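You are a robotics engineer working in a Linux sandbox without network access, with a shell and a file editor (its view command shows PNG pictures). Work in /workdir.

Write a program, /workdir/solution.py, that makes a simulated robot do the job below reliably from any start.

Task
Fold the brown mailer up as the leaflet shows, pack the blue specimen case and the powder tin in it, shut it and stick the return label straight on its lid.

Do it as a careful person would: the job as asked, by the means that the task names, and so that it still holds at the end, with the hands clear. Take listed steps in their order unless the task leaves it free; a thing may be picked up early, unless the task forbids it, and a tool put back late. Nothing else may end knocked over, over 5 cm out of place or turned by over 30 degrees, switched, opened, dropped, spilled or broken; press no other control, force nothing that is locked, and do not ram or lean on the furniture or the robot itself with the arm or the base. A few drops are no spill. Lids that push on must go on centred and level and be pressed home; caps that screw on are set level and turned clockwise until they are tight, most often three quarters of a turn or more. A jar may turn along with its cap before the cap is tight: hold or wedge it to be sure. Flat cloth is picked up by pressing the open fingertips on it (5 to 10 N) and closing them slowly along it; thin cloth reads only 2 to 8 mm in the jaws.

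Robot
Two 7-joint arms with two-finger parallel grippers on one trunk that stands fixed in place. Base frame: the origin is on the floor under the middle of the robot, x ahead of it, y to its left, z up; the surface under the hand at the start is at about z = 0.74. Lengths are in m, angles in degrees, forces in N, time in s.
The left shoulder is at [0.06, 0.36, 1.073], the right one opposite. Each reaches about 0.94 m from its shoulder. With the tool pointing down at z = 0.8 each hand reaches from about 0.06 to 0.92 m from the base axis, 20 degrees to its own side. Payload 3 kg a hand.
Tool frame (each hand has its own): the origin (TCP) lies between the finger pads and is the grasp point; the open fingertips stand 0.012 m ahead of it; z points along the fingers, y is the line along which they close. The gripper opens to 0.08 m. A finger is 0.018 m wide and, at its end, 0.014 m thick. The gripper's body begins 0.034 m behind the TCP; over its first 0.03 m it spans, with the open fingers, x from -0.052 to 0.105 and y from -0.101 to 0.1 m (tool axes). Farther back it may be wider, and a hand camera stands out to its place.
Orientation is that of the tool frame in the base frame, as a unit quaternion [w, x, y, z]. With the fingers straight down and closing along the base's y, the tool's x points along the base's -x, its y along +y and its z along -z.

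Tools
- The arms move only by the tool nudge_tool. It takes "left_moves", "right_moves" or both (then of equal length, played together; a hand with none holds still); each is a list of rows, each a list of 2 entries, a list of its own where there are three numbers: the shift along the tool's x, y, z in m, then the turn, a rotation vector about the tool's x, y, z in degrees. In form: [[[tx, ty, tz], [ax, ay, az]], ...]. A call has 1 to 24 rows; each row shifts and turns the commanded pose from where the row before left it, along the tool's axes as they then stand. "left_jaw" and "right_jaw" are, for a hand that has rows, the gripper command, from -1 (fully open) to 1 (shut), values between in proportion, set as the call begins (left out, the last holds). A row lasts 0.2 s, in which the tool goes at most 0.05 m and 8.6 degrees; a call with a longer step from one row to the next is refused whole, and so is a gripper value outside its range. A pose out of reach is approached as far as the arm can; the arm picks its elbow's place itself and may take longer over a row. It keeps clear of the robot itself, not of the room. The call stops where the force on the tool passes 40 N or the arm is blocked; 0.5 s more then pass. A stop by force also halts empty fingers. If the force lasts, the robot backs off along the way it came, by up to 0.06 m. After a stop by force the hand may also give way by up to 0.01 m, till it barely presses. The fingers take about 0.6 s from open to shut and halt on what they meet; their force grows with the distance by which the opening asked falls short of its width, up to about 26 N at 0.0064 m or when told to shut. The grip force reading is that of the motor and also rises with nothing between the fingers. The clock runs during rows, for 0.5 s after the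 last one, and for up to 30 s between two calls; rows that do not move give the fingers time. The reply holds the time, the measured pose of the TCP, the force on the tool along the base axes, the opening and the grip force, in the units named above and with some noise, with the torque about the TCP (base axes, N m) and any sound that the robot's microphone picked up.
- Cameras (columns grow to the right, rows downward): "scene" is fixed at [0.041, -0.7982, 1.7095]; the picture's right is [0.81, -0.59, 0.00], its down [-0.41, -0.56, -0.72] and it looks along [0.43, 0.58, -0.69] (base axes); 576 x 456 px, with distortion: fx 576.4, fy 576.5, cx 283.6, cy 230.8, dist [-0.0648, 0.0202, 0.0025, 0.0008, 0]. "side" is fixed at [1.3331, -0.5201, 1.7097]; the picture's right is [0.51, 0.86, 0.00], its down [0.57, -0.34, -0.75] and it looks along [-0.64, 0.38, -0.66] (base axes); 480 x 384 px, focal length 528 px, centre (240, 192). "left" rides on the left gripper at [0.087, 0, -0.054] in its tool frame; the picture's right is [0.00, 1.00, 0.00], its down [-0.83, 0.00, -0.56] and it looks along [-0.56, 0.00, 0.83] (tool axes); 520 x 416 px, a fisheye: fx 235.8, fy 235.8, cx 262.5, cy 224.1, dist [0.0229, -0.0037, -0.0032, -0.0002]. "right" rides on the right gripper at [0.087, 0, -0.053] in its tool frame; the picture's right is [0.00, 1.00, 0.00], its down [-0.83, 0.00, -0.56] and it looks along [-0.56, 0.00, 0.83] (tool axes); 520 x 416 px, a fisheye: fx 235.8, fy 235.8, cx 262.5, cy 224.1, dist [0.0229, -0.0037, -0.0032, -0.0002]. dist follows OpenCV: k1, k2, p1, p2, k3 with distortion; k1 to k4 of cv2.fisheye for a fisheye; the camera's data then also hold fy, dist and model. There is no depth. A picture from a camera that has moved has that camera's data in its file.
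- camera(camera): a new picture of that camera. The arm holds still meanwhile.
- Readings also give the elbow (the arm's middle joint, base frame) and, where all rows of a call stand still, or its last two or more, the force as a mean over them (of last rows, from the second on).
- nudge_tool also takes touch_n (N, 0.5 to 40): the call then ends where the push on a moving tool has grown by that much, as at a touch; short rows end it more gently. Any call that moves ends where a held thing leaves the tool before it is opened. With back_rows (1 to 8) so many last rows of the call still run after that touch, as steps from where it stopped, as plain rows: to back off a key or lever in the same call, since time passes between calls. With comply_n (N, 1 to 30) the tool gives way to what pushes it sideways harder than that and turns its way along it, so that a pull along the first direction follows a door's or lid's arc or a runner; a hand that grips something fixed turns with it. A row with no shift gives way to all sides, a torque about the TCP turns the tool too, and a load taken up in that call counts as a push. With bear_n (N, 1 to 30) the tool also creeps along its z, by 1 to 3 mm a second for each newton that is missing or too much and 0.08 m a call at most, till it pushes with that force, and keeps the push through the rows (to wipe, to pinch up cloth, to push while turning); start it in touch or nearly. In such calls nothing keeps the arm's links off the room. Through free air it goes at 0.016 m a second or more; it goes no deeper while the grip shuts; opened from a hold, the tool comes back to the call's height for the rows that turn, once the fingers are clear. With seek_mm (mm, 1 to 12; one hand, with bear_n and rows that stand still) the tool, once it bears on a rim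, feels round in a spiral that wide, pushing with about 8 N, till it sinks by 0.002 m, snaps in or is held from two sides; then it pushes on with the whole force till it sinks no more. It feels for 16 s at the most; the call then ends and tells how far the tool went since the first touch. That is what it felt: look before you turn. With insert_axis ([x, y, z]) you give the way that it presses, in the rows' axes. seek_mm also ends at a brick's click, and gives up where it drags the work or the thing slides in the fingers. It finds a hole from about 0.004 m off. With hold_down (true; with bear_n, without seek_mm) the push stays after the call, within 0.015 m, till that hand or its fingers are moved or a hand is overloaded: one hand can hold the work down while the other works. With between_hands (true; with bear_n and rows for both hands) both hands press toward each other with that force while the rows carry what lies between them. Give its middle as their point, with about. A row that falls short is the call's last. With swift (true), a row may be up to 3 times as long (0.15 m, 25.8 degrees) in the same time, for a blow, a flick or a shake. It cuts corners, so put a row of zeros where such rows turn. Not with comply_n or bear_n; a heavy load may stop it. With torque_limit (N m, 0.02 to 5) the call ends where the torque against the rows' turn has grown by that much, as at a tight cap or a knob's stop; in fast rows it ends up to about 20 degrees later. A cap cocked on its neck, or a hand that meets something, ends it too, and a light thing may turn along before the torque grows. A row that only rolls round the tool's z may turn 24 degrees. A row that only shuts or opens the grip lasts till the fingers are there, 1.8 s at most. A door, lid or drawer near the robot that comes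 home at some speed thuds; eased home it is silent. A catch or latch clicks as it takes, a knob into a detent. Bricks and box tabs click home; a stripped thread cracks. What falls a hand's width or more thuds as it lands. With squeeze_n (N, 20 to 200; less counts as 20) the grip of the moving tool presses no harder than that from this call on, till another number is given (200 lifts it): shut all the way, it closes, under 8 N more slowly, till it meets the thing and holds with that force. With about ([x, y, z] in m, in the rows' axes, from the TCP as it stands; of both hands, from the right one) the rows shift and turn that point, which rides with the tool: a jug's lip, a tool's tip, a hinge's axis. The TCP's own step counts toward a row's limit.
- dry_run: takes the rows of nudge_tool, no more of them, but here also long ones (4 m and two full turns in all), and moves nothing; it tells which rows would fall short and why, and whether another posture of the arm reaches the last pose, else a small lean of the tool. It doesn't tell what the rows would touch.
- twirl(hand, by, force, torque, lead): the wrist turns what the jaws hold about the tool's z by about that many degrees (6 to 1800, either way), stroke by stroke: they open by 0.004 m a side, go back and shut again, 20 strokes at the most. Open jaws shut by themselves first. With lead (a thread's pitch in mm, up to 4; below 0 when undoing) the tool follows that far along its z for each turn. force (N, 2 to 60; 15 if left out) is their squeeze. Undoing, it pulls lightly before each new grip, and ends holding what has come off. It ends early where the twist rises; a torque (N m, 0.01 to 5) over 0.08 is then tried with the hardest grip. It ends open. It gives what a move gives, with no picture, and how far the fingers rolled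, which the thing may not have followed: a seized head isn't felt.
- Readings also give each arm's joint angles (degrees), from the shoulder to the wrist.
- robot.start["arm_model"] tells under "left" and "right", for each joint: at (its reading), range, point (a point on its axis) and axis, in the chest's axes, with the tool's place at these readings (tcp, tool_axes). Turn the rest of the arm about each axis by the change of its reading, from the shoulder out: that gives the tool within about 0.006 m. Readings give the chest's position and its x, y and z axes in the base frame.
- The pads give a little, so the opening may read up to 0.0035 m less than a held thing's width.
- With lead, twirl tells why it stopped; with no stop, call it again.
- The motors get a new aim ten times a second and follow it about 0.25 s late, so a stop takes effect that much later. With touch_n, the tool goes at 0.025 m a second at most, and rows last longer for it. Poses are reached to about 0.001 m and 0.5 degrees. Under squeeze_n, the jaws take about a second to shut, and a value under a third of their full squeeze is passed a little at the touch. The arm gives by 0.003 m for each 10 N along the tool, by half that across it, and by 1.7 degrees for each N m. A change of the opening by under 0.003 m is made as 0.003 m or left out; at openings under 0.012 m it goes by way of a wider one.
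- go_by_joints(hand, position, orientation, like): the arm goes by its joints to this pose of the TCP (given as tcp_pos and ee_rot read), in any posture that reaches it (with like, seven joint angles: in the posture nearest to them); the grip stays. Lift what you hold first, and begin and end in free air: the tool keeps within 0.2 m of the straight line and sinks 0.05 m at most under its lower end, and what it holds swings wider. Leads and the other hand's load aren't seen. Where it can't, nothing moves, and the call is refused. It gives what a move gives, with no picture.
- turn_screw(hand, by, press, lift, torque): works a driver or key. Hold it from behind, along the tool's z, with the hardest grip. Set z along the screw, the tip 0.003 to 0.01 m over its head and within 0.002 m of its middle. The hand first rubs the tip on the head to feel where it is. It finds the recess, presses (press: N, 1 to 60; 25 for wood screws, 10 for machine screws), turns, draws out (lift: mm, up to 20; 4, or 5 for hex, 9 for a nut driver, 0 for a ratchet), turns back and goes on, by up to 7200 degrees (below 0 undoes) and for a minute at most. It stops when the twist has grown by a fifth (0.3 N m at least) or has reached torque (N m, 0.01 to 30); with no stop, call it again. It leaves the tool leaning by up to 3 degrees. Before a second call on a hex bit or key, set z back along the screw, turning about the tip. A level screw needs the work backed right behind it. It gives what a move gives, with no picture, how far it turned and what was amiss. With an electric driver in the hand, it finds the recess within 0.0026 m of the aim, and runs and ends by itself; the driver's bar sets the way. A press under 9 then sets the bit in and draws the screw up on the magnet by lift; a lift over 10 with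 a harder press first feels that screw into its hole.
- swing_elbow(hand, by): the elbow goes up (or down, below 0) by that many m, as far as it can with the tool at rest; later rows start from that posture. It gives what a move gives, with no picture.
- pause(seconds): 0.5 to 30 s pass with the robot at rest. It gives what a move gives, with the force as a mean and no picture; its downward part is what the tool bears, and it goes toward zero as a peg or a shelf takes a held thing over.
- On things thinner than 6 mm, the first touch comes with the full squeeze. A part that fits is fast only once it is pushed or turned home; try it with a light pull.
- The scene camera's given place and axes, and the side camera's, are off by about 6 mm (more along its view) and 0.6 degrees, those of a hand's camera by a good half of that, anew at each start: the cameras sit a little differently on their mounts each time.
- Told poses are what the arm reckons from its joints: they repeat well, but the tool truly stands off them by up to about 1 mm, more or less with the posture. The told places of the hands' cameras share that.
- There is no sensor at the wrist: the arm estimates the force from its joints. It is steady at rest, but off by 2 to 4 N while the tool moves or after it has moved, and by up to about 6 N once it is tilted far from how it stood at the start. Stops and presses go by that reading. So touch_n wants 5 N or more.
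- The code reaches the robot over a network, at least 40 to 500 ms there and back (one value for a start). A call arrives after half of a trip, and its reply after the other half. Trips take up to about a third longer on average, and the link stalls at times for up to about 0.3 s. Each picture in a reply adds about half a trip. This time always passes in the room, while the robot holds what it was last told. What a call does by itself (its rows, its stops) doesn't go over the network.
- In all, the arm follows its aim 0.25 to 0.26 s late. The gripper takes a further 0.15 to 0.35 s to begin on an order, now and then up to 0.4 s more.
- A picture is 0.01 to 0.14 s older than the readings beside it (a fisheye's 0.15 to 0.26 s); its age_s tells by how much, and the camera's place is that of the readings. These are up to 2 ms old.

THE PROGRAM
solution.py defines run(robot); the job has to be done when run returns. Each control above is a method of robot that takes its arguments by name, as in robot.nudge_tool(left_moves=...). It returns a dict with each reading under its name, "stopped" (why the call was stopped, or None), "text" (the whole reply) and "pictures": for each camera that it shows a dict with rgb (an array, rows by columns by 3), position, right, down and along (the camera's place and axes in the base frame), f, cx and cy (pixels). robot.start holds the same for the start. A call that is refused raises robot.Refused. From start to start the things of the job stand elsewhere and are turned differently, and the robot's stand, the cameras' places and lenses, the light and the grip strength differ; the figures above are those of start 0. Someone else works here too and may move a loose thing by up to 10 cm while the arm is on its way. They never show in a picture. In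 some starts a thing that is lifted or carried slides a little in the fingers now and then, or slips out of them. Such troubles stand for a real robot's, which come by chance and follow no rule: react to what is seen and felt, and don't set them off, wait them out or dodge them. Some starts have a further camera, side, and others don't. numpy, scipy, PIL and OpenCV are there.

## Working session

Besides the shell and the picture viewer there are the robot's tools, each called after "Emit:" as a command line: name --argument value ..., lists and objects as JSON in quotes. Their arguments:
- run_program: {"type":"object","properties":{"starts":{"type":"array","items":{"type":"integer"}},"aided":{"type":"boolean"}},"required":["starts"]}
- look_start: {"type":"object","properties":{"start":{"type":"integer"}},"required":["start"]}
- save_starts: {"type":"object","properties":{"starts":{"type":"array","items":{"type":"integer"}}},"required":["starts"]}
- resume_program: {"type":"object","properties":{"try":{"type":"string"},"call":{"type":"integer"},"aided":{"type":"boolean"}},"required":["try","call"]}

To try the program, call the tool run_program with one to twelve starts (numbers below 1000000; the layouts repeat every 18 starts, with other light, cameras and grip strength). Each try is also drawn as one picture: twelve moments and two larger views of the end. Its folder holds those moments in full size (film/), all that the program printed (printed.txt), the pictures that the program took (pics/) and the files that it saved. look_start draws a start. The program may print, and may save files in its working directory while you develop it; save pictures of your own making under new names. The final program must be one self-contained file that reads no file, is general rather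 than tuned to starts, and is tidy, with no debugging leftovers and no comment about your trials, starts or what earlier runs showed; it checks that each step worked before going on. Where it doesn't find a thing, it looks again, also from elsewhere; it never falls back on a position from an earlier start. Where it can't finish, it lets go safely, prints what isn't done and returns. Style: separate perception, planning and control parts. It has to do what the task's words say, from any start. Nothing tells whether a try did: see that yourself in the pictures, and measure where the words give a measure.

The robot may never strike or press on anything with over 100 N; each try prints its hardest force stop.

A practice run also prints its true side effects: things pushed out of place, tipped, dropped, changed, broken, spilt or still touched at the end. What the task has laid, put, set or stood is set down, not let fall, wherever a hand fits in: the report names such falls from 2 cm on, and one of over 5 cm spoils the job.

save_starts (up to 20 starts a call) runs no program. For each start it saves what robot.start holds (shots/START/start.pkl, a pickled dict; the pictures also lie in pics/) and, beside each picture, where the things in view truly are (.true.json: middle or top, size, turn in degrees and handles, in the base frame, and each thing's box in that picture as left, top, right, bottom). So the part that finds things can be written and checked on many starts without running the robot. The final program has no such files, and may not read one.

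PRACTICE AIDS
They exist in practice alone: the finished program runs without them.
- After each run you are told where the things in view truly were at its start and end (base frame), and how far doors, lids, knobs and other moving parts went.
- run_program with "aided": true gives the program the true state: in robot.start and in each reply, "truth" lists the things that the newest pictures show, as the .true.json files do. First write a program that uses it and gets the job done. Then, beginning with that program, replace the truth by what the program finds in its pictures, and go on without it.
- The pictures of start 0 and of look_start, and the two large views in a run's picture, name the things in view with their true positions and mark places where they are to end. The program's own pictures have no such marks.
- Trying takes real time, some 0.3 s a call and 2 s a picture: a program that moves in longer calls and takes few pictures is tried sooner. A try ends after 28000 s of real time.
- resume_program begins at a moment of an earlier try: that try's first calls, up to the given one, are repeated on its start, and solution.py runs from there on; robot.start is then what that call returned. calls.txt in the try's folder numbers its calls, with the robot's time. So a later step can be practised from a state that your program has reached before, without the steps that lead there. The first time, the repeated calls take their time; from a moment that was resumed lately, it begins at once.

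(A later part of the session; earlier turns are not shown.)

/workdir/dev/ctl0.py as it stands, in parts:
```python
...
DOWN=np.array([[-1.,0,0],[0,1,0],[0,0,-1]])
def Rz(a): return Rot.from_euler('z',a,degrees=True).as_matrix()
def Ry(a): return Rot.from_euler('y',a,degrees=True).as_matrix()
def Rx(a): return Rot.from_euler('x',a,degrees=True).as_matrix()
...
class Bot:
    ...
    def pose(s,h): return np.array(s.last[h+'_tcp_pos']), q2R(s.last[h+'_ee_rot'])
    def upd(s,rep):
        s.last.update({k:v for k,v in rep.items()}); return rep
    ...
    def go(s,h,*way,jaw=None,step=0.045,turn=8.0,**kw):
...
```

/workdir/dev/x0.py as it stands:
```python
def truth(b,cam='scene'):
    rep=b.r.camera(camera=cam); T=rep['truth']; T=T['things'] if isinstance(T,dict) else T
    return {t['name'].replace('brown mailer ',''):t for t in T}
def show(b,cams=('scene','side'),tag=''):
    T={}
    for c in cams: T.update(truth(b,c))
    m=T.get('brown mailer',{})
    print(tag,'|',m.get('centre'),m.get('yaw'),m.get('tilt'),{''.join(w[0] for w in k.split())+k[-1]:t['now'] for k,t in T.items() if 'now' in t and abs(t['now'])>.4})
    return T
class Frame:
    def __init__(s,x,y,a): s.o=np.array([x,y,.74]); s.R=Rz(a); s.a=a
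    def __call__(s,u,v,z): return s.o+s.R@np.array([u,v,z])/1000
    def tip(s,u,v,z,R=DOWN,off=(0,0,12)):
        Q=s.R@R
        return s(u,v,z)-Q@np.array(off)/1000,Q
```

Emit:
run_program --starts '[0]' --aided true

```text
start 0: the program ran to its end; ended at 119 s after 59 calls; force stops 0; side effects: parcel left side is still touched; parcel left inner is still touched; picture: runs/003_start0/film.png
truly, at the start (base frame, m): brown mailer middle [0.535, -0.007, 0.741], turned -93.0 degrees; blue specimen case middle [0.519, 0.277, 0.749], turned -102.0 degrees; brown mailer inside top [0.539, -0.007, 0.743], turned -93.0 degrees; powder tin middle [0.634, 0.325, 0.749], turned -96.0 degrees; return label middle [0.531, -0.348, 0.816], turned -86.0 degrees; brown mailer right wall top middle [0.526, -0.162, 0.741], turned to -0.0 degrees (shut 90.0, open 0.0); brown mailer right outer wall middle [0.528, -0.127, 0.741], turned to -0.0 degrees (shut 90.0, open 0.0); brown mailer right inner wall middle [0.524, -0.196, 0.741], turned to -0.0 degrees (shut 90.0, open 0.0); brown mailer right front ear middle [0.447, -0.11, 0.741], turned to -0.0 degrees (shut 90.0, open 0.0); brown mailer right back ear middle [0.61, -0.119, 0.741], turned to 0.0 degrees (shut 90.0, open 0.0); label feeder middle [0.574, -0.346, 0.777], turned -86.0 degrees; brown mailer left inner wall middle [0.545, 0.181, 0.741], turned to -0.0 degrees (shut 90.0, open 0.0); brown mailer front wall middle [0.452, -0.002, 0.741], turned to 0.0 degrees (shut 90.0, open 0.0); brown mailer back wall middle [0.618, -0.012, 0.741], turned to -0.0 degrees (shut 90.0, open 0.0); brown mailer left wall top middle [0.543, 0.147, 0.741], turned to -0.0 degrees (shut 90.0, open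 0.0); brown mailer right lid wing middle [0.693, -0.116, 0.741], turned to 0.0 degrees (shut 90.0, open 0.0)
truly, at the end (base frame, m): brown mailer middle [0.537, -0.008, 0.741], turned -93.0 degrees; blue specimen case middle [0.519, 0.277, 0.749], turned -102.0 degrees; brown mailer inside top [0.541, -0.008, 0.743], turned -93.0 degrees; powder tin middle [0.634, 0.325, 0.749], turned -96.0 degrees; return label middle [0.531, -0.348, 0.816], turned -86.0 degrees; brown mailer left wall top middle [0.545, 0.147, 0.741], turned to 0.1 degrees (shut 90.0, open 0.0); brown mailer left inner wall middle [0.547, 0.181, 0.741], turned to -0.1 degrees (shut 90.0, open 0.0); brown mailer left outer wall middle [0.543, 0.112, 0.741], turned to -0.0 degrees (shut 90.0, open 0.0); brown mailer front wall middle [0.455, -0.004, 0.742], turned to 1.1 degrees (shut 90.0, open 0.0); brown mailer right front ear middle [0.45, -0.111, 0.742], turned to -0.0 degrees (shut 90.0, open 0.0); brown mailer left back ear middle [0.624, 0.096, 0.742], turned to 0.2 degrees (shut 90.0, open 0.0); brown mailer left front ear middle [0.461, 0.104, 0.742], turned to 0.1 degrees (shut 90.0, open 0.0); brown mailer right outer wall middle [0.531, -0.128, 0.742], turned to -0.0 degrees (shut 90.0, open 0.0); brown mailer left lid wing middle [0.706, 0.084, 0.742], turned to 0.1 degrees (shut 90.0, open 0.0); brown mailer right wall top middle [0.529, -0.162, 0.741], turned to 0.0 degrees (shut 90.0, open 0.0); brown mailer back wall middle [0.62, -0.012, 0.741], turned to -0.0 degrees (shut 90.0, open 0.0)
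truly, parts that move: brown mailer right wall top turns from 90 (shut) to 0 (open) degrees: -0 at the start, -0 to -0 on the way, 0 at the end; brown mailer right outer wall turns from 90 (shut) to 0 (open) degrees: -0 at the start, -0 to -0 on the way, -0 at the end; brown mailer right inner wall turns from 90 (shut) to 0 (open) degrees: -0 at the start, -0 to -0 on the way, 0 at the end; brown mailer right front ear turns from 90 (shut) to 0 (open) degrees: -0 at the start, -0 to -0 on the way, -0 at the end; brown mailer right back ear turns from 90 (shut) to 0 (open) degrees: 0 at the start, 0 to 0 on the way, -0 at the end; brown mailer left inner wall turns from 90 (shut) to 0 (open) degrees: -0 at the start, -0.1 to -0 on the way, -0.1 at the end; brown mailer front wall turns from 90 (shut) to 0 (open) degrees: 0 at the start, 0 to 1.1 on the way, 1.1 at the end; brown mailer back wall turns from 90 (shut) to 0 (open) degrees: -0 at the start, -0 to -0 on the way, -0 at the end
p [ 0.4115 -0.0502  0.7528] err [-0.5 -0.2  0.1] F [-3.2, -1.0, 0.8] w 0.0 None
 | [0.537, -0.008, 0.741] -93.0 0 {}
right p [ 0.4138 -0.0492  0.758 ] err [1.6 0.8 0.1] F [0.1, 0.6, -0.9] w 0.0 None
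5 | [0.538, -0.008, 0.741] -93.0 0 {'fwl': 1.1}
right p [ 0.4125 -0.0503  0.7625] err [-0.4 -0.2 -0.5] F [0.5, 2.4, -0.4] w 0.0 None
10 | [0.538, -0.008, 0.741] -93.0 0 {'fwl': 1.1}
right p [ 0.4162 -0.0502  0.7732] err [0.6 0.  0.1] F [0.2, 1.6, -0.2] w 0.0 None
20 | [0.538, -0.008, 0.741] -93.0 0 {'fwl': 1.1}
right p [ 0.4195 -0.0501  0.7826] err [-0.5  0.4  0.1] F [-0.2, 0.3, 0.6] w 0.0 None
30 | [0.538, -0.008, 0.741] -93.0 0 {'fwl': 1.1}
right p [ 0.4312 -0.0506  0.7826] err [ 0.1  0.5 -0.3] F [-1.3, -0.7, 1.8] w 0.0 None
45 | [0.538, -0.008, 0.741] -93.0 0 {'fwl': 1.1}
right p [ 0.4423 -0.0521  0.7918] err [-0.2 -0.3  0.2] F [-1.5, -0.2, -0.2] w 0.0 None
60 | [0.538, -0.008, 0.741] -93.0 0 {'fwl': 1.1}
right p [ 0.4563 -0.0534  0.797 ] err [ 0.6 -0.9 -0.1] F [0.0, -0.5, -0.1] w 0.0 None
75 | [0.538, -0.008, 0.741] -93.0 0 {'fwl': 1.1}
right p [ 0.4695 -0.053   0.7992] err [-0.4  0.3  0.2] F [-0.1, -0.5, -0.4] w 0.0 None
90 | [0.538, -0.008, 0.741] -93.0 0 {'fwl': 1.1}
right p [ 0.4012 -0.0491  0.8021] err [-0.8  0.3  0.1] F [1.6, 0.7, 0.9] w 0.0 None
free | [0.538, -0.008, 0.741] -93.0 0 {'fwl': 1.1}
free | [0.537, -0.008, 0.741] -93.0 0 {'fwl': 1.1}
right p [ 0.4834 -0.0543  0.8   ] err [ 0.6 -0.2 -0.3] F [0.1, 1.3, 0.2] w 0.0 None
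105 | [0.537, -0.008, 0.741] -93.0 0 {'fwl': 1.1}
right p [ 0.4016 -0.0496  0.7916] err [-0.4 -0.2 -0.4] F [0.7, 0.2, -0.6] w 0.0 None
free | [0.537, -0.008, 0.741] -93.0 0 {'fwl': 1.1}
right p [ 0.4954 -0.0536  0.7958] err [0.5 1.2 0.5] F [1.3, 1.5, 1.0] w 0.0 None
120 | [0.537, -0.008, 0.741] -93.0 0 {'fwl': 1.1}
right p [ 0.4014 -0.0503  0.7917] err [-0.6 -0.9 -0.3] F [0.7, 1.1, 2.3] w 0.0 None
free | [0.537, -0.008, 0.741] -93.0 0 {'fwl': 1.1}
right p [ 0.5095 -0.0551  0.7837] err [ 1.3  0.5 -0.4] F [-1.0, -1.3, 1.1] w 0.0 None
140 | [0.537, -0.008, 0.741] -93.0 0 {'fwl': 1.1}
right p [ 0.4009 -0.0498  0.7914] err [-1.1 -0.4 -0.6] F [2.5, 0.3, 0.0] w 0.0 None
free | [0.537, -0.008, 0.741] -93.0 0 {'fwl': 1.1}
right p [ 0.5173 -0.056   0.7699] err [0.5 0.1 0.8] F [-0.4, 0.3, 0.8] w 0.0 None
160 | [0.537, -0.008, 0.741] -93.0 0 {'fwl': 1.1}
right p [ 0.4017 -0.0493  0.7916] err [-0.3  0.1 -0.4] F [2.7, -1.0, 1.8] w 0.0 None
free | [0.537, -0.008, 0.741] -93.0 0 {'fwl': 1.1}
free | [0.537, -0.008, 0.741] -93.0 0 {'fwl': 1.1}
```

```bash
cd /workdir; head -32 runs/003_start0/printed.txt | cut -c1-200
```

```text
<class 'list'>
left p [0.5441 0.1574 0.7599] err [-0.1 -0.3 -0.1] F [0.9, 1.0, 0.6] w 0.0801 None
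left p [0.5448 0.1586 0.7553] err [0.6 0.9 6.3] F [1.9, 1.5, 1.6] w 0.0801 stopped in row 4 (left hand): the force on the tool changed by as much as was asked; the commanded pose now lies on the row's
clock: 6.6
left_tcp_pos: [0.5452, 0.1584, 0.755]
left_ee_rot: [0.002, 0.029, 1.0, 0.0]
left_ft_force: [-5.3, 6.0, 20.5]
left_mean force: [-4.58, 5.3, 18.73]
left_still pressing with: 20
left_wrist_torque: [-0.34, 0.24, 0.33]
left_gripper_width: 0.0801
left_grasp_force: 0.0
left_joint angles: [16.8, 31.8, 4.7, 129.6, -8.0, 18.7, 
right p [ 0.3964 -0.0489  0.7603] err [-0.6  0.2  0.3] F [-1.2, 0.5, 1.0] w 0.0 None
right p [ 0.3974 -0.0491  0.7521] err [0.4 0.  3.1] F [0.1, 0.0, 0.2] w 0.0 stopped in row 11 (right hand): the force on the tool changed by as much as was asked; the commanded pose now lies on the ro
[0.3974, -0.049, 0.7522] [0.1, -0.1, 0.2]
[0.3974, -0.049, 0.7522] [0.1, -0.1, 0.2]
[0.3974, -0.049, 0.7522] [0.1, -0.1, 0.3]
[0.3974, -0.049, 0.7522] [0.1, 0.0, 0.2]
right p [ 0.3972 -0.049   0.756 ] err [0.2 0.1 0. ] F [-0.2, -0.8, -1.1] w 0.0 None
right p [ 0.3968 -0.0493  0.753 ] err [-0.2 -0.2  0.3] F [0.5, 0.8, 0.1] w 0.0 None
right p [ 0.4062 -0.05    0.7527] err [ 1.2 -0.4  0. ] F [0.4, -0.4, -0.7] w 0.0 None
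right p [ 0.4055 -0.0497  0.7528] err [-0.5 -0.   0.1] F [0.5, -0.5, -0.9] w 0.0 None
right p [ 0.4068 -0.0493  0.7523] err [-0.2  0.4 -0.4] F [0.5, -0.6, 0.3] w 0.0 None
right p [ 0.4075 -0.0499  0.7525] err [-0.5 -0.1 -0.2] F [0.6, 0.3, 0.0] w 0.0 None
right p [ 0.4085 -0.0499  0.7525] err [-0.5 -0.1 -0.2] F [-2.0, -0.2, -0.1] w 0.0 None
right p [ 0.4106 -0.0503  0.7528] err [ 0.6 -0.4  0.1] F [-2.5, -0.5, -0.1] w 0.0 None
right p [ 0.4107 -0.0499  0.7529] err [-0.3  0.1  0.2] F [-1.5, -0.8, 0.6] w 0.0 None
right p [ 0.4115 -0.0502  0.7528] err [-0.5 -0.2  0.1] F [-3.2, -1.0, 0.8] w 0.0 None
 | [0.537, -0.008, 0.741] -93.0 0 {}
right p [ 0.4138 -0.0492  0.758 ] err [1.6 0.8 0.1] F [0.1, 0.6, -0.9] w 0.0 None
5 | [0.538, -0.008, 0.741] -93.0 0 {'fwl': 1.1}
```

```bash
cd /workdir; cat > dev/e2.py <<'E'
def run(robot):
    b=Bot(robot); M=Frame(.5347,-.007,-3.3)
    b.go('left',M.tip(20,150,60),M.tip(20,150,8))
    r=b.go('left',M.tip(20,150,-3),touch_n=6,step=.002)
    r=b.upd(robot.nudge_tool(left_moves=[[[0,0,0],[0,0,0]]]*8,bear_n=30,hold_down=True))
    V=-58
    b.go('right',M.tip(-135,V,60),M.tip(-135,V,8),jaw=1)
    b.go('right',M.tip(-135,V,-3),touch_n=6,step=.001)
    b.go('right',M.tip(-128,V,.7))
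    b.go('right',M.tip(-120,V,.7),step=.002)
    show(b,('scene',))
    b.go('right',M.tip(-118,V,5),step=.001); show(b,('scene',))
    b.go('right',M.tip(-116,V,10),step=.001); show(b,('scene',))
    b.go('right',M.tip(-110,V,18),step=.002); T=show(b,('scene',))
    if T['front wall']['now']<5: return
    for th in (45,60,75,90):
        t=np.radians(th)
        b.go('right',M.tip(-48-55*np.cos(t)-10.5,V,55*np.sin(t)-8),step=.005)
        show(b,('scene',),th)
    b.go('right',M.tip(-130,V,50),step=.01)
    show(b,('scene',),'free')
    robot.pause(seconds=10); show(b,('scene',),'free')
    for th in (105,120,140,160):
        ts=np.radians(np.arange(50,th+1,5))
        b.go('right',*[M.tip(-48-50*np.cos(t)-10.5,V,50*np.sin(t)-(8 if t<1.4 else 0)) for t in ts])
        show(b,('scene',),th)
        b.go('right',*[M.tip(-48-50*np.cos(t)-10.5,V,50*np.sin(t)) for t in ts[::-1]],M.tip(-130,V,40))
        show(b,('scene',),'free')
    robot.pause(seconds=20); show(b,('scene',),'free')
E
cat dev/ctl0.py dev/x0.py dev/e2.py > solution.py
```

```text
(no output)
```

Emit:
run_program --starts '[0]' --aided true

```text
start 0: the program ran to its end; ended at 23 s after 14 calls; force stops 0; side effects: parcel left side is still touched; parcel left inner is still touched; picture: runs/004_start0/film.png
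truly, at the start (base frame, m): brown mailer middle [0.535, -0.007, 0.741], turned -93.0 degrees; blue specimen case middle [0.519, 0.277, 0.749], turned -102.0 degrees; brown mailer inside top [0.539, -0.007, 0.743], turned -93.0 degrees; powder tin middle [0.634, 0.325, 0.749], turned -96.0 degrees; return label middle [0.531, -0.348, 0.816], turned -86.0 degrees; brown mailer right wall top middle [0.526, -0.162, 0.741], turned to -0.0 degrees (shut 90.0, open 0.0); brown mailer right outer wall middle [0.528, -0.127, 0.741], turned to -0.0 degrees (shut 90.0, open 0.0); brown mailer right inner wall middle [0.524, -0.196, 0.741], turned to -0.0 degrees (shut 90.0, open 0.0); brown mailer right front ear middle [0.447, -0.11, 0.741], turned to -0.0 degrees (shut 90.0, open 0.0); brown mailer right back ear middle [0.61, -0.119, 0.741], turned to 0.0 degrees (shut 90.0, open 0.0); label feeder middle [0.574, -0.346, 0.777], turned -86.0 degrees; brown mailer left inner wall middle [0.545, 0.181, 0.741], turned to -0.0 degrees (shut 90.0, open 0.0); brown mailer front wall middle [0.452, -0.002, 0.741], turned to 0.0 degrees (shut 90.0, open 0.0); brown mailer back wall middle [0.618, -0.012, 0.741], turned to -0.0 degrees (shut 90.0, open 0.0); brown mailer left wall top middle [0.543, 0.147, 0.741], turned to -0.0 degrees (shut 90.0, open 0.0); brown mailer right lid wing middle [0.693, -0.116, 0.741], turned to 0.0 degrees (shut 90.0, open 0.0)
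truly, at the end (base frame, m): brown mailer middle [0.538, -0.008, 0.742], turned -93.0 degrees; blue specimen case middle [0.519, 0.277, 0.749], turned -102.0 degrees; brown mailer inside top [0.542, -0.008, 0.743], turned -93.0 degrees; powder tin middle [0.634, 0.325, 0.749], turned -96.0 degrees; return label middle [0.531, -0.348, 0.816], turned -86.0 degrees; brown mailer left wall top middle [0.545, 0.147, 0.741], turned to -0.0 degrees (shut 90.0, open 0.0); brown mailer left outer wall middle [0.544, 0.112, 0.741], turned to -0.0 degrees (shut 90.0, open 0.0); brown mailer left inner wall middle [0.547, 0.181, 0.741], turned to 0.0 degrees (shut 90.0, open 0.0); brown mailer right front ear middle [0.452, -0.112, 0.742], turned to 0.0 degrees (shut 90.0, open 0.0); brown mailer front wall middle [0.456, -0.004, 0.742], turned to 1.3 degrees (shut 90.0, open 0.0); brown mailer left back ear middle [0.625, 0.096, 0.742], turned to 0.2 degrees (shut 90.0, open 0.0); brown mailer left front ear middle [0.462, 0.103, 0.742], turned to 0.1 degrees (shut 90.0, open 0.0); brown mailer right outer wall middle [0.533, -0.128, 0.742], turned to -0.0 degrees (shut 90.0, open 0.0); brown mailer left lid wing middle [0.707, 0.084, 0.742], turned to 0.2 degrees (shut 90.0, open 0.0); brown mailer right wall top middle [0.531, -0.163, 0.742], turned to -0.0 degrees (shut 90.0, open 0.0); brown mailer back wall middle [0.621, -0.012, 0.742], turned to 0.0 degrees (shut 90.0, open 0.0)
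truly, parts that move: brown mailer right wall top turns from 90 (shut) to 0 (open) degrees: -0 at the start, -0 to -0 on the way, -0 at the end; brown mailer right outer wall turns from 90 (shut) to 0 (open) degrees: -0 at the start, -0 to -0 on the way, -0 at the end; brown mailer right inner wall turns from 90 (shut) to 0 (open) degrees: -0 at the start, -0 to -0 on the way, -0 at the end; brown mailer right front ear turns from 90 (shut) to 0 (open) degrees: -0 at the start, -0 to -0 on the way, 0 at the end; brown mailer right back ear turns from 90 (shut) to 0 (open) degrees: 0 at the start, 0 to 0 on the way, 0 at the end; brown mailer left inner wall turns from 90 (shut) to 0 (open) degrees: -0 at the start, -0 to -0 on the way, 0 at the end; brown mailer front wall turns from 90 (shut) to 0 (open) degrees: 0 at the start, 0 to 1.3 on the way, 1.3 at the end; brown mailer back wall turns from 90 (shut) to 0 (open) degrees: -0 at the start, -0 to -0 on the way, 0 at the end
left p [0.5632 0.1417 0.7594] err [-0.1  0.1 -0.6] F [0.2, 3.2, 0.6] w 0.0801 None
left p [0.5638 0.142  0.7551] err [0.5 0.4 6.1] F [-0.8, 1.2, 2.4] w 0.0801 stopped in row 5 (left hand): the force on the tool changed by as much as was asked; the commanded pose now lies on the row's line, as far along as the tool got
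right p [ 0.3957 -0.0573  0.7597] err [-0.9 -0.2 -0.3] F [0.0, -0.4, -0.9] w 0.0 None
right p [ 0.3968 -0.058   0.7522] err [ 0.2 -0.9  3.2] F [1.4, -0.7, 1.7] w 0.0 stopped in row 10 (right hand): the force on the tool changed by as much as was asked; the commanded pose now lies on the row's line, as far along as the tool got
right p [ 0.403  -0.0573  0.7526] err [-0.6  0.2 -0.1] F [0.4, 1.3, -0.7] w 0.0 None
right p [ 0.4114 -0.0582  0.7527] err [-0.2 -0.2  0. ] F [-2.2, 0.8, 0.0] w 0.0 None
 | [0.537, -0.008, 0.742] -93.0 0 {}
right p [ 0.4144 -0.0575  0.7573] err [0.8 0.6 0.3] F [1.3, 0.0, -0.6] w 0.0 None
 | [0.538, -0.008, 0.742] -93.0 0 {'fwl': 1.3}
right p [ 0.4157 -0.0583  0.7615] err [ 0.1 -0.1 -0.5] F [1.2, 0.4, -1.2] w 0.0 None
 | [0.538, -0.008, 0.742] -93.0 0 {'fwl': 1.3}
right p [ 0.4213 -0.0587  0.7703] err [-0.2 -0.1  0.3] F [-0.2, 0.7, 0.0] w 0.0 None
 | [0.538, -0.008, 0.742] -93.0 0 {'fwl': 1.3}
```

```bash
cd /workdir; sed -i "s/^        print(h,'p',p.round(4).*/        if s.verbose or (rep['stopped'] and 'changed by as much' not in rep['stopped']): print(h,'p',p.round(4),'err',((p-np.array(way[-1][0]))*1000).round(1),'F',rep[h+'_ft_force'],'w',rep[h+'_gripper_width'],(rep['stopped'] or '')[:90])/; s/s.n=0/s.verbose=False/" dev/ctl0.py
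cat > dev/e2.py <<'E'
def run(robot):
    b=Bot(robot); M=Frame(.5347,-.007,-3.3)
    b.go('right',M.tip(-135,-40,200))
    b.go('left',M.tip(150,20,100),M.tip(150,20,8))
    r=b.go('left',M.tip(150,20,-3),touch_n=6,step=.002)
    r=b.upd(robot.nudge_tool(left_moves=[[[0,0,0],[0,0,0]]]*8,bear_n=30,hold_down=True))
    V=-30
    for name,R,off,jaw,press in [('side',DOWN,(-9,0,12),1,2),('side',DOWN,(-9,0,12),1,4),('side tilt',Ry(10)@DOWN,(-9,0,12),1,3),('side tilt-',Ry(-10)@DOWN,(-9,0,12),1,3),
         ('pad',Ry(-6)@Rz(90)@DOWN,(0,40,12),-1,2),('pad',Ry(-6)@Rz(90)@DOWN,(0,40,12),-1,4),('pad20',Ry(-20)@Rz(90)@DOWN,(0,40,12),-1,3),('back',Rz(90)@DOWN,(0,-14,12),1,3)]:
        tp=lambda u,z: M.tip(u,V,z,R,off)
        b.go('right',tp(-122,30),tp(-122,8),jaw=jaw)
        b.go('right',tp(-122,-3),touch_n=6,step=.001)
        def cur():
            p,Q=b.pose('right'); return M.R.T@(p+Q@np.array(off)/1000-M.o)*1000
        z0=cur()[2]
        b.go('right',tp(-119,z0+.4))
        b.go('right',tp(-100,z0+.4),touch_n=5,step=.001)
        u0=cur()[0]
        b.go('right',tp(u0+press,z0+.4),step=.001)
        print(name,press,'z0 %.1f u0 %.1f'%(z0,u0),cur().round(1),b.last['right_ft_force'],b.last['left_ft_force'])
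        b.go('right',tp(u0+press+.5,z0+5),tp(u0+press+2,z0+10),tp(u0+press+4,z0+15),step=.001)
        print(cur().round(1),b.last['right_ft_force'])
        T=show(b,('scene',))
        b.go('right',tp(u0-10,z0+15)); T=show(b,('scene',))
        b.go('right',tp(u0-10,40))
        if T['front wall']['now']>3:
            b.go('right',M.tip(-95,V,40),jaw=1); b.go('right',M.tip(-95,V,0),touch_n=6,step=.003); b.go('right',M.tip(-95,V,30)); show(b,('scene',),'flat')
E
cat dev/ctl0.py dev/x0.py dev/e2.py > solution.py
```

```text
(no output)
```

Emit:
run_program --starts '[0]' --aided true

```text
start 0: the program ran to its end; ended at 177 s after 88 calls; force stops 0; side effects: parcel lid is still touched; picture: runs/005_start0/film.png
truly, at the start (base frame, m): brown mailer middle [0.535, -0.007, 0.741], turned -93.0 degrees; blue specimen case middle [0.519, 0.277, 0.749], turned -102.0 degrees; brown mailer inside top [0.539, -0.007, 0.743], turned -93.0 degrees; powder tin middle [0.634, 0.325, 0.749], turned -96.0 degrees; return label middle [0.531, -0.348, 0.816], turned -86.0 degrees; brown mailer right wall top middle [0.526, -0.162, 0.741], turned to -0.0 degrees (shut 90.0, open 0.0); brown mailer right outer wall middle [0.528, -0.127, 0.741], turned to -0.0 degrees (shut 90.0, open 0.0); brown mailer right inner wall middle [0.524, -0.196, 0.741], turned to -0.0 degrees (shut 90.0, open 0.0); brown mailer right front ear middle [0.447, -0.11, 0.741], turned to -0.0 degrees (shut 90.0, open 0.0); brown mailer right back ear middle [0.61, -0.119, 0.741], turned to 0.0 degrees (shut 90.0, open 0.0); label feeder middle [0.574, -0.346, 0.777], turned -86.0 degrees; brown mailer left inner wall middle [0.545, 0.181, 0.741], turned to -0.0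 degrees (shut 90.0, open 0.0); brown mailer front wall middle [0.452, -0.002, 0.741], turned to 0.0 degrees (shut 90.0, open 0.0); brown mailer back wall middle [0.618, -0.012, 0.741], turned to -0.0 degrees (shut 90.0, open 0.0); brown mailer left wall top middle [0.543, 0.147, 0.741], turned to -0.0 degrees (shut 90.0, open 0.0); brown mailer right lid wing middle [0.693, -0.116, 0.741], turned to 0.0 degrees (shut 90.0, open 0.0)
truly, at the end (base frame, m): brown mailer middle [0.542, -0.011, 0.742], turned -93.0 degrees; blue specimen case middle [0.519, 0.277, 0.749], turned -102.0 degrees; brown mailer inside top [0.546, -0.011, 0.743], turned -93.0 degrees; powder tin middle [0.634, 0.325, 0.749], turned -96.0 degrees; return label middle [0.531, -0.348, 0.816], turned -86.0 degrees; brown mailer lid middle [0.706, -0.019, 0.741], turned to 0.1 degrees (shut 90.0, open 0.0); brown mailer back wall middle [0.625, -0.015, 0.742], turned to -0.2 degrees (shut 90.0, open 0.0); brown mailer left lid wing middle [0.711, 0.081, 0.742], turned to 0.2 degrees (shut 90.0, open 0.0); brown mailer front wall middle [0.46, -0.007, 0.742], turned to 0.0 degrees (shut 90.0, open 0.0); brown mailer tuck flap middle [0.784, -0.023, 0.742], turned to 0.5 degrees (shut 90.0, open 0.0); brown mailer left back ear middle [0.629, 0.093, 0.742], turned to 0.1 degrees (shut 90.0, open 0.0); brown mailer right front ear middle [0.455, -0.114, 0.742], turned to -0.0 degrees (shut 90.0, open 0.0); brown mailer right lid wing middle [0.701, -0.119, 0.742], turned to 0.1 degrees (shut 90.0, open 0.0); brown mailer right back ear middle [0.618, -0.122, 0.742], turned to 0.0 degrees (shut 90.0, open 0.0); brown mailer left front ear middle [0.466, 0.101, 0.742], turned to 0.0 degrees (shut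 90.0, open 0.0); brown mailer left outer wall middle [0.548, 0.109, 0.742], turned to 0.0 degrees (shut 90.0, open 0.0)
truly, parts that move: brown mailer right wall top turns from 90 (shut) to 0 (open) degrees: -0 at the start, -0 to -0 on the way, -0 at the end; brown mailer right outer wall turns from 90 (shut) to 0 (open) degrees: -0 at the start, -0 to 0.1 on the way, -0 at the end; brown mailer right inner wall turns from 90 (shut) to 0 (open) degrees: -0 at the start, -0 to -0 on the way, -0 at the end; brown mailer right front ear turns from 90 (shut) to 0 (open) degrees: -0 at the start, -0 to -0 on the way, -0 at the end; brown mailer right back ear turns from 90 (shut) to 0 (open) degrees: 0 at the start, 0 to 0 on the way, 0 at the end; brown mailer left inner wall turns from 90 (shut) to 0 (open) degrees: -0 at the start, -0 to -0 on the way, -0 at the end; brown mailer front wall turns from 90 (shut) to 0 (open) degrees: 0 at the start, 0 to 4.3 on the way, 0 at the end; brown mailer back wall turns from 90 (shut) to 0 (open) degrees: -0 at the start, -0.2 to 3 on the way, -0.2 at the end
side 2 z0 0.6 u0 -112.2 [-111.5  -30.2    0.3] [-3.1, 0.9, 1.5] [-4.9, 6.1, 29.7]
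[-109.1  -30.8   14.2] [-10.5, 0.2, 1.4]
 | [0.539, -0.009, 0.747] -93.0 4 {'ld': 1.8, 'bwl': 2.2}
 | [0.539, -0.009, 0.742] -93.0 0 {}
side 4 z0 0.6 u0 -109.7 [-109.1  -30.1    0.7] [-9.8, 2.1, 1.5] [-2.1, 4.2, 29.8]
[-105.8  -31.1   13.5] [-19.1, -0.4, -1.2]
 | [0.542, -0.01, 0.745] -93.0 4 {'ld': 0.7, 'fwl': 1.5, 'bwl': 3.0}
 | [0.542, -0.01, 0.742] -93.0 0 {'fwl': 1.1}
side tilt 3 z0 0.3 u0 -107.1 [-106.9  -29.9    0.3] [-6.8, 0.4, 2.8] [3.4, 3.8, 29.9]
[-105.6  -30.6   10.9] [-16.0, 0.4, 0.8]
 | [0.542, -0.011, 0.744] -93.0 2 {'fwl': 4.3, 'bwl': 2.4, 'tfp': 0.5}
 | [0.542, -0.011, 0.742] -93.0 0 {'fwl': 1.0, 'tfp': 0.5}
side tilt- 3 z0 3.5 u0 -100.2 [-97.1 -30.    4.6] [-0.4, 2.2, 2.0] [3.8, 3.7, 29.9]
[-92.1 -30.2  17.9] [1.4, 0.1, 0.5]
 | [0.542, -0.011, 0.742] -93.0 0 {'tfp': 0.5}
 | [0.542, -0.011, 0.742] -93.0 0 {'tfp': 0.5}
pad 2 z0 29.1 u0 -127.3 [-127.3  -19.    29.1] [1.5, 1.1, 2.0] [3.5, 3.6, 30.0]
[-127.3  -19.    29.1] [1.5, 1.1, 2.0]
 | [0.542, -0.011, 0.742] -93.0 0 {'tfp': 0.5}
 | [0.542, -0.011, 0.742] -93.0 0 {'tfp': 0.5}
pad 4 z0 29.1 u0 -127.3 [-127.3  -18.9   29.2] [1.4, 1.1, 2.1] [3.4, 3.5, 30.0]
[-127.3  -18.9   29.1] [1.5, 1.1, 2.0]
 | [0.542, -0.011, 0.742] -93.0 0 {'tfp': 0.5}
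 | [0.542, -0.011, 0.742] -93.0 0 {'tfp': 0.5}
pad20 3 z0 5.3 u0 -100.7 [-98.3 -29.9   5.7] [-1.1, 1.6, 1.8] [3.5, 3.5, 29.8]
[-96.3 -30.5  10.6] [2.5, 1.5, -1.5]
 | [0.542, -0.011, 0.742] -93.0 0 {'tfp': 0.5}
 | [0.542, -0.011, 0.742] -93.0 0 {'tfp': 0.5}
back 3 z0 0.5 u0 -117.9 [-114.7  -29.7    0.7] [-0.7, 0.3, 0.7] [3.1, 3.5, 30.0]
[-110.4  -30.1   15. ] [0.6, -1.1, -1.6]
 | [0.542, -0.011, 0.742] -93.0 0 {'tfp': 0.5}
 | [0.542, -0.011, 0.742] -93.0 0 {'tfp': 0.5}
```

```bash
cd /workdir; cat $(ls -d runs/* | tail -1)/printed.txt | cut -c1-200
```

```text
side 2 z0 0.6 u0 -112.2 [-111.5  -30.2    0.3] [-3.1, 0.9, 1.5] [-4.9, 6.1, 29.7]
[-109.1  -30.8   14.2] [-10.5, 0.2, 1.4]
 | [0.539, -0.009, 0.747] -93.0 4 {'ld': 1.8, 'bwl': 2.2}
 | [0.539, -0.009, 0.742] -93.0 0 {}
side 4 z0 0.6 u0 -109.7 [-109.1  -30.1    0.7] [-9.8, 2.1, 1.5] [-2.1, 4.2, 29.8]
[-105.8  -31.1   13.5] [-19.1, -0.4, -1.2]
 | [0.542, -0.01, 0.745] -93.0 4 {'ld': 0.7, 'fwl': 1.5, 'bwl': 3.0}
 | [0.542, -0.01, 0.742] -93.0 0 {'fwl': 1.1}
side tilt 3 z0 0.3 u0 -107.1 [-106.9  -29.9    0.3] [-6.8, 0.4, 2.8] [3.4, 3.8, 29.9]
[-105.6  -30.6   10.9] [-16.0, 0.4, 0.8]
 | [0.542, -0.011, 0.744] -93.0 2 {'fwl': 4.3, 'bwl': 2.4, 'tfp': 0.5}
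 | [0.542, -0.011, 0.742] -93.0 0 {'fwl': 1.0, 'tfp': 0.5}
side tilt- 3 z0 3.5 u0 -100.2 [-97.1 -30.    4.6] [-0.4, 2.2, 2.0] [3.8, 3.7, 29.9]
[-92.1 -30.2  17.9] [1.4, 0.1, 0.5]
 | [0.542, -0.011, 0.742] -93.0 0 {'tfp': 0.5}
 | [0.542, -0.011, 0.742] -93.0 0 {'tfp': 0.5}
pad 2 z0 29.1 u0 -127.3 [-127.3  -19.    29.1] [1.5, 1.1, 2.0] [3.5, 3.6, 30.0]
[-127.3  -19.    29.1] [1.5, 1.1, 2.0]
 | [0.542, -0.011, 0.742] -93.0 0 {'tfp': 0.5}
 | [0.542, -0.011, 0.742] -93.0 0 {'tfp': 0.5}
pad 4 z0 29.1 u0 -127.3 [-127.3  -18.9   29.2] [1.4, 1.1, 2.1] [3.4, 3.5, 30.0]
[-127.3  -18.9   29.1] [1.5, 1.1, 2.0]
 | [0.542, -0.011, 0.742] -93.0 0 {'tfp': 0.5}
 | [0.542, -0.011, 0.742] -93.0 0 {'tfp': 0.5}
pad20 3 z0 5.3 u0 -100.7 [-98.3 -29.9   5.7] [-1.1, 1.6, 1.8] [3.5, 3.5, 29.8]
[-96.3 -30.5  10.6] [2.5, 1.5, -1.5]
 | [0.542, -0.011, 0.742] -93.0 0 {'tfp': 0.5}
 | [0.542, -0.011, 0.742] -93.0 0 {'tfp': 0.5}
back 3 z0 0.5 u0 -117.9 [-114.7  -29.7    0.7] [-0.7, 0.3, 0.7] [3.1, 3.5, 30.0]
[-110.4  -30.1   15. ] [0.6, -1.1, -1.6]
 | [0.542, -0.011, 0.742] -93.0 0 {'tfp': 0.5}
 | [0.542, -0.011, 0.742] -93.0 0 {'tfp': 0.5}
```

```bash
cd /workdir; cat > dev/e2.py <<'E'
def run(robot):
    b=Bot(robot); M=Frame(.5347,-.007,-3.3)
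    b.go('right',M.tip(-135,-40,200))
    Rl=Rz(-90)@DOWN
    b.go('left',M.tip(0,110,100,Rl),M.tip(0,110,8,Rl))
    r=b.go('left',M.tip(0,110,-3,Rl),touch_n=6,step=.002)
    r=b.upd(robot.nudge_tool(left_moves=[[[0,0,0],[0,0,0]]]*8,bear_n=30,hold_down=True))
    V=-60
    R=Ry(3)@DOWN; off=(-9,0,12)
    tp=lambda u,z: M.tip(u,V,z,R,off)
    def cur():
        p,Q=b.pose('right'); return M.R.T@(p+Q@np.array(off)/1000-M.o)*1000
    b.go('right',tp(-122,30),tp(-122,8),jaw=1)
    b.go('right',tp(-122,-3),touch_n=6,step=.001)
    z0=cur()[2]
    b.go('right',tp(-119,z0+.4))
    b.go('right',tp(-100,z0+.4),touch_n=5,step=.001)
    u0=cur()[0]; press=2
    b.go('right',tp(u0+press,z0+.4),step=.001)
    print('z0 %.1f u0 %.1f'%(z0,u0),cur().round(1),b.last['right_ft_force'],b.last['left_ft_force'])
    b.go('right',tp(u0+press+.5,z0+5),tp(u0+press+2,z0+10),tp(u0+press+4,z0+15),step=.001)
    print(cur().round(1),b.last['right_ft_force'])
    T=show(b,('scene',))
    if T['front wall']['now']<5: return
    def arc(r,th0,th1,dz=0): return [tp(-47-r*np.cos(t),r*np.sin(t)+(dz if t<1.4 else 0)) for t in np.radians(np.arange(th0,th1+.1,5))]
    b.go('right',*arc(60,15,45),step=.003); show(b,('scene',),45)
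    b.go('right',tp(-130,45),step=.01); show(b,('scene',),'free')
    b.go('right',tp(-130,10),tp(-100,12),*arc(50,30,90),step=.005); show(b,('scene',),90)
    r=robot.pause(seconds=1); print(r['right_ft_force'])
    b.go('right',tp(-52,50),step=.005); show(b,('scene',),'-5');r=robot.pause(seconds=1); print(r['right_ft_force'])
    b.go('right',tp(-130,50),step=.01); show(b,('scene',),'free')
    robot.pause(seconds=10); show(b,('scene',),'free10')
    for th in (105,120,140,160):
        b.go('right',tp(-110,25),*arc(50,40,th))
        show(b,('scene',),th)
        b.go('right',*arc(50,50,th)[::-1],tp(-130,40))
        show(b,('scene',),'free')
    robot.pause(seconds=20); show(b,('scene',),'free')
E
cat dev/ctl0.py dev/x0.py dev/e2.py > solution.py
```

```text
(no output)
```

Emit:
run_program --starts '[0]' --aided true

```text
start 0: the program ran to its end; ended at 126 s after 46 calls; force stops 0; side effects: parcel left side is still touched; picture: runs/006_start0/film.png
truly, at the start (base frame, m): brown mailer middle [0.535, -0.007, 0.741], turned -93.0 degrees; blue specimen case middle [0.519, 0.277, 0.749], turned -102.0 degrees; brown mailer inside top [0.539, -0.007, 0.743], turned -93.0 degrees; powder tin middle [0.634, 0.325, 0.749], turned -96.0 degrees; return label middle [0.531, -0.348, 0.816], turned -86.0 degrees; brown mailer right wall top middle [0.526, -0.162, 0.741], turned to -0.0 degrees (shut 90.0, open 0.0); brown mailer right outer wall middle [0.528, -0.127, 0.741], turned to -0.0 degrees (shut 90.0, open 0.0); brown mailer right inner wall middle [0.524, -0.196, 0.741], turned to -0.0 degrees (shut 90.0, open 0.0); brown mailer right front ear middle [0.447, -0.11, 0.741], turned to -0.0 degrees (shut 90.0, open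 0.0); brown mailer right back ear middle [0.61, -0.119, 0.741], turned to 0.0 degrees (shut 90.0, open 0.0); label feeder middle [0.574, -0.346, 0.777], turned -86.0 degrees; brown mailer left inner wall middle [0.545, 0.181, 0.741], turned to -0.0 degrees (shut 90.0, open 0.0); brown mailer front wall middle [0.452, -0.002, 0.741], turned to 0.0 degrees (shut 90.0, open 0.0); brown mailer back wall middle [0.618, -0.012, 0.741], turned to -0.0 degrees (shut 90.0, open 0.0); brown mailer left wall top middle [0.543, 0.147, 0.741], turned to -0.0 degrees (shut 90.0, open 0.0); brown mailer right lid wing middle [0.693, -0.116, 0.741], turned to 0.0 degrees (shut 90.0, open 0.0)
truly, at the end (base frame, m): brown mailer middle [0.538, -0.009, 0.742], turned -93.0 degrees; blue specimen case middle [0.519, 0.277, 0.749], turned -102.0 degrees; brown mailer inside top [0.542, -0.009, 0.743], turned -93.0 degrees; powder tin middle [0.634, 0.325, 0.749], turned -96.0 degrees; return label middle [0.531, -0.348, 0.816], turned -86.0 degrees; brown mailer left outer wall middle [0.544, 0.111, 0.741], turned to -0.0 degrees (shut 90.0, open 0.0); brown mailer left wall top middle [0.546, 0.146, 0.741], turned to 0.2 degrees (shut 90.0, open 0.0); brown mailer left inner wall middle [0.548, 0.18, 0.742], turned to -0.0 degrees (shut 90.0, open 0.0); brown mailer left back ear middle [0.625, 0.095, 0.742], turned to 1.2 degrees (shut 90.0, open 0.0); brown mailer left front ear middle [0.462, 0.103, 0.742], turned to 1.3 degrees (shut 90.0, open 0.0); brown mailer right front ear middle [0.452, -0.112, 0.742], turned to -0.0 degrees (shut 90.0, open 0.0); brown mailer front wall middle [0.456, -0.005, 0.742], turned to 0.3 degrees (shut 90.0, open 0.0); brown mailer back wall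 middle [0.621, -0.013, 0.742], turned to -0.0 degrees (shut 90.0, open 0.0); brown mailer right outer wall middle [0.532, -0.128, 0.742], turned to -0.0 degrees (shut 90.0, open 0.0); brown mailer left lid wing middle [0.707, 0.083, 0.742], turned to 1.3 degrees (shut 90.0, open 0.0); brown mailer right wall top middle [0.531, -0.163, 0.742], turned to -0.0 degrees (shut 90.0, open 0.0)
truly, parts that move: brown mailer right wall top turns from 90 (shut) to 0 (open) degrees: -0 at the start, -0 to -0 on the way, -0 at the end; brown mailer right outer wall turns from 90 (shut) to 0 (open) degrees: -0 at the start, -0 to -0 on the way, -0 at the end; brown mailer right inner wall turns from 90 (shut) to 0 (open) degrees: -0 at the start, -0 to -0 on the way, -0 at the end; brown mailer right front ear turns from 90 (shut) to 0 (open) degrees: -0 at the start, -0 to -0 on the way, -0 at the end; brown mailer right back ear turns from 90 (shut) to 0 (open) degrees: 0 at the start, 0 to 0 on the way, -0 at the end; brown mailer left inner wall turns from 90 (shut) to 0 (open) degrees: -0 at the start, -0 to -0 on the way, -0 at the end; brown mailer front wall turns from 90 (shut) to 0 (open) degrees: 0 at the start, 0 to 6.3 on the way, 0.3 at the end; brown mailer back wall turns from 90 (shut) to 0 (open) degrees: -0 at the start, -0 to -0 on the way, -0 at the end
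z0 0.2 u0 -112.3 [-111.6  -59.1    0.5] [-3.2, -1.6, 2.4] [-5.2, 6.5, 30.0]
[-108.   -60.6   12.8] [-6.8, 0.9, -0.5]
 | [0.539, -0.008, 0.745] -92.0 2 {'lowl': 2.2, 'fwl': 6.3, 'lber': 2.1, 'lfer': 1.6, 'llwg': 2.0}
45 | [0.54, -0.008, 0.742] -92.0 0 {'lber': 1.2, 'lfer': 1.3, 'llwg': 1.3}
free | [0.54, -0.008, 0.742] -92.0 0 {'lber': 1.2, 'lfer': 1.3, 'llwg': 1.3}
90 | [0.539, -0.008, 0.742] -92.0 0 {'lber': 1.2, 'lfer': 1.3}
[-3.2, 0.5, 0.5]
-5 | [0.539, -0.008, 0.742] -92.0 0 {'lber': 1.2, 'lfer': 1.3}
[-0.8, 0.4, 0.0]
free | [0.539, -0.008, 0.742] -92.0 0 {'lber': 1.2, 'lfer': 1.3, 'llwg': 1.3}
free10 | [0.539, -0.008, 0.742] -93.0 0 {'lber': 1.2, 'lfer': 1.3, 'llwg': 1.3}
105 | [0.539, -0.008, 0.742] -93.0 0 {'lber': 1.2, 'lfer': 1.3}
free | [0.539, -0.008, 0.742] -93.0 0 {'lber': 1.2, 'lfer': 1.3, 'llwg': 1.3}
120 | [0.539, -0.008, 0.742] -93.0 0 {'lber': 1.2, 'lfer': 1.3}
free | [0.539, -0.008, 0.742] -93.0 0 {'lber': 1.2, 'lfer': 1.3, 'llwg': 1.3}
140 | [0.539, -0.008, 0.742] -93.0 0 {'lber': 1.2, 'lfer': 1.3}
free | [0.539, -0.009, 0.742] -93.0 0 {'lber': 1.2, 'lfer': 1.3, 'llwg': 1.3}
160 | [0.539, -0.009, 0.742] -93.0 0 {'lber': 1.2, 'lfer': 1.3}
free | [0.539, -0.009, 0.742] -93.0 0 {'lber': 1.2, 'lfer': 1.3, 'llwg': 1.3}
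free | [0.538, -0.009, 0.742] -93.0 0 {'lber': 1.2, 'lfer': 1.3, 'llwg': 1.3}
```

```bash
cd /workdir; cat > dev/e2.py <<'E'
def run(robot):
    b=Bot(robot); M=Frame(.5347,-.007,-3.3)
    R0=Rz(-90)@DOWN
    b.go('right',M.tip(0,-235,100,R0),jaw=-.25)
    Rl=Rz(-90)@DOWN
    b.go('left',M.tip(0,50,100,Rl),M.tip(0,50,8,Rl),jaw=0)
    r=b.go('left',M.tip(0,50,-3,Rl),touch_n=6,step=.002)
    r=b.upd(robot.nudge_tool(left_moves=[[[0,0,0],[0,0,0]]]*8,bear_n=25,hold_down=True))
    w=b.last['right_gripper_width']*500; print(w)
    A=np.array((9,w+7,12)); B=np.array((9,-w-7,12))
    def ori(roll,yaw,pitch=0): return Rx(pitch)@Rz(yaw)@Ry(roll)@R0
    def cur(off):
        p,Q=b.pose('right'); return M.R.T@(p+Q@np.array(off)/1000-M.o)*1000
    tp=lambda v,z,roll=0,yaw=4: M.tip(32,v,z,ori(roll,yaw,-2),A)
    b.go('right',tp(-229,8))
    b.go('right',tp(-229,-3),touch_n=6,step=.001)
    z0=cur(A)[2]
    b.go('right',tp(-226,z0+.3))
    b.go('right',tp(-200,z0+.3),touch_n=5,step=.001)
    v0=cur(A)[1]; press=2.5
    b.go('right',tp(v0+press,z0+.3),step=.001)
    print('z0 %.1f v0 %.1f'%(z0,v0),cur(A).round(1),cur(B).round(1),b.last['right_ft_force'])
    b.go('right',tp(v0+press+.2,z0+6),tp(v0+press+1.5,z0+16,-12),step=.001,turn=1)
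    print(cur(A).round(1),cur(B).round(1),b.last['right_ft_force'])
    T=show(b,('scene',))
    b.go('right',tp(v0+press+1.5,z0+16,-12,0),step=.001,turn=1)
    pB=cur(B)
    print(cur(A).round(1),cur(B).round(1),b.last['right_ft_force'])
    tq=lambda v,z,pitch=0,roll=-12: M.tip(pB[0],v,z,ori(roll,-4,pitch),B)
    b.go('right',tq(v0+press+1,pB[2],-2),step=.001,turn=1)
    print(cur(A).round(1),cur(B).round(1),b.last['right_ft_force'])
    T=show(b,('scene',))
    if T['right outer wall']['now']<3: return
    b.go('right',tq(v0+6,12,12),tq(v0+16,25,25),step=.002,turn=2)
    print(b.last['right_ft_force']); T=show(b,('scene',))
    def arc(r,th0,th1): return [tq(-88-r*np.cos(t),r*np.sin(t),25) for t in np.radians(np.arange(th0,th1+(.1 if th1>th0 else -.1),5 if th1>th0 else -5))]
    for th in (30,45,60,90,110):
        b.go('right',*arc(115,10,th)); print(b.last['right_ft_force'],b.last['right_wrist_torque']); show(b,('scene',),th)
        b.go('right',*arc(115,th,10)); show(b,('scene',),'free')
    robot.pause(seconds=10); show(b,('scene',),'free')
E
cat dev/ctl0.py dev/x0.py dev/e2.py > solution.py
```

```text
(no output)
```

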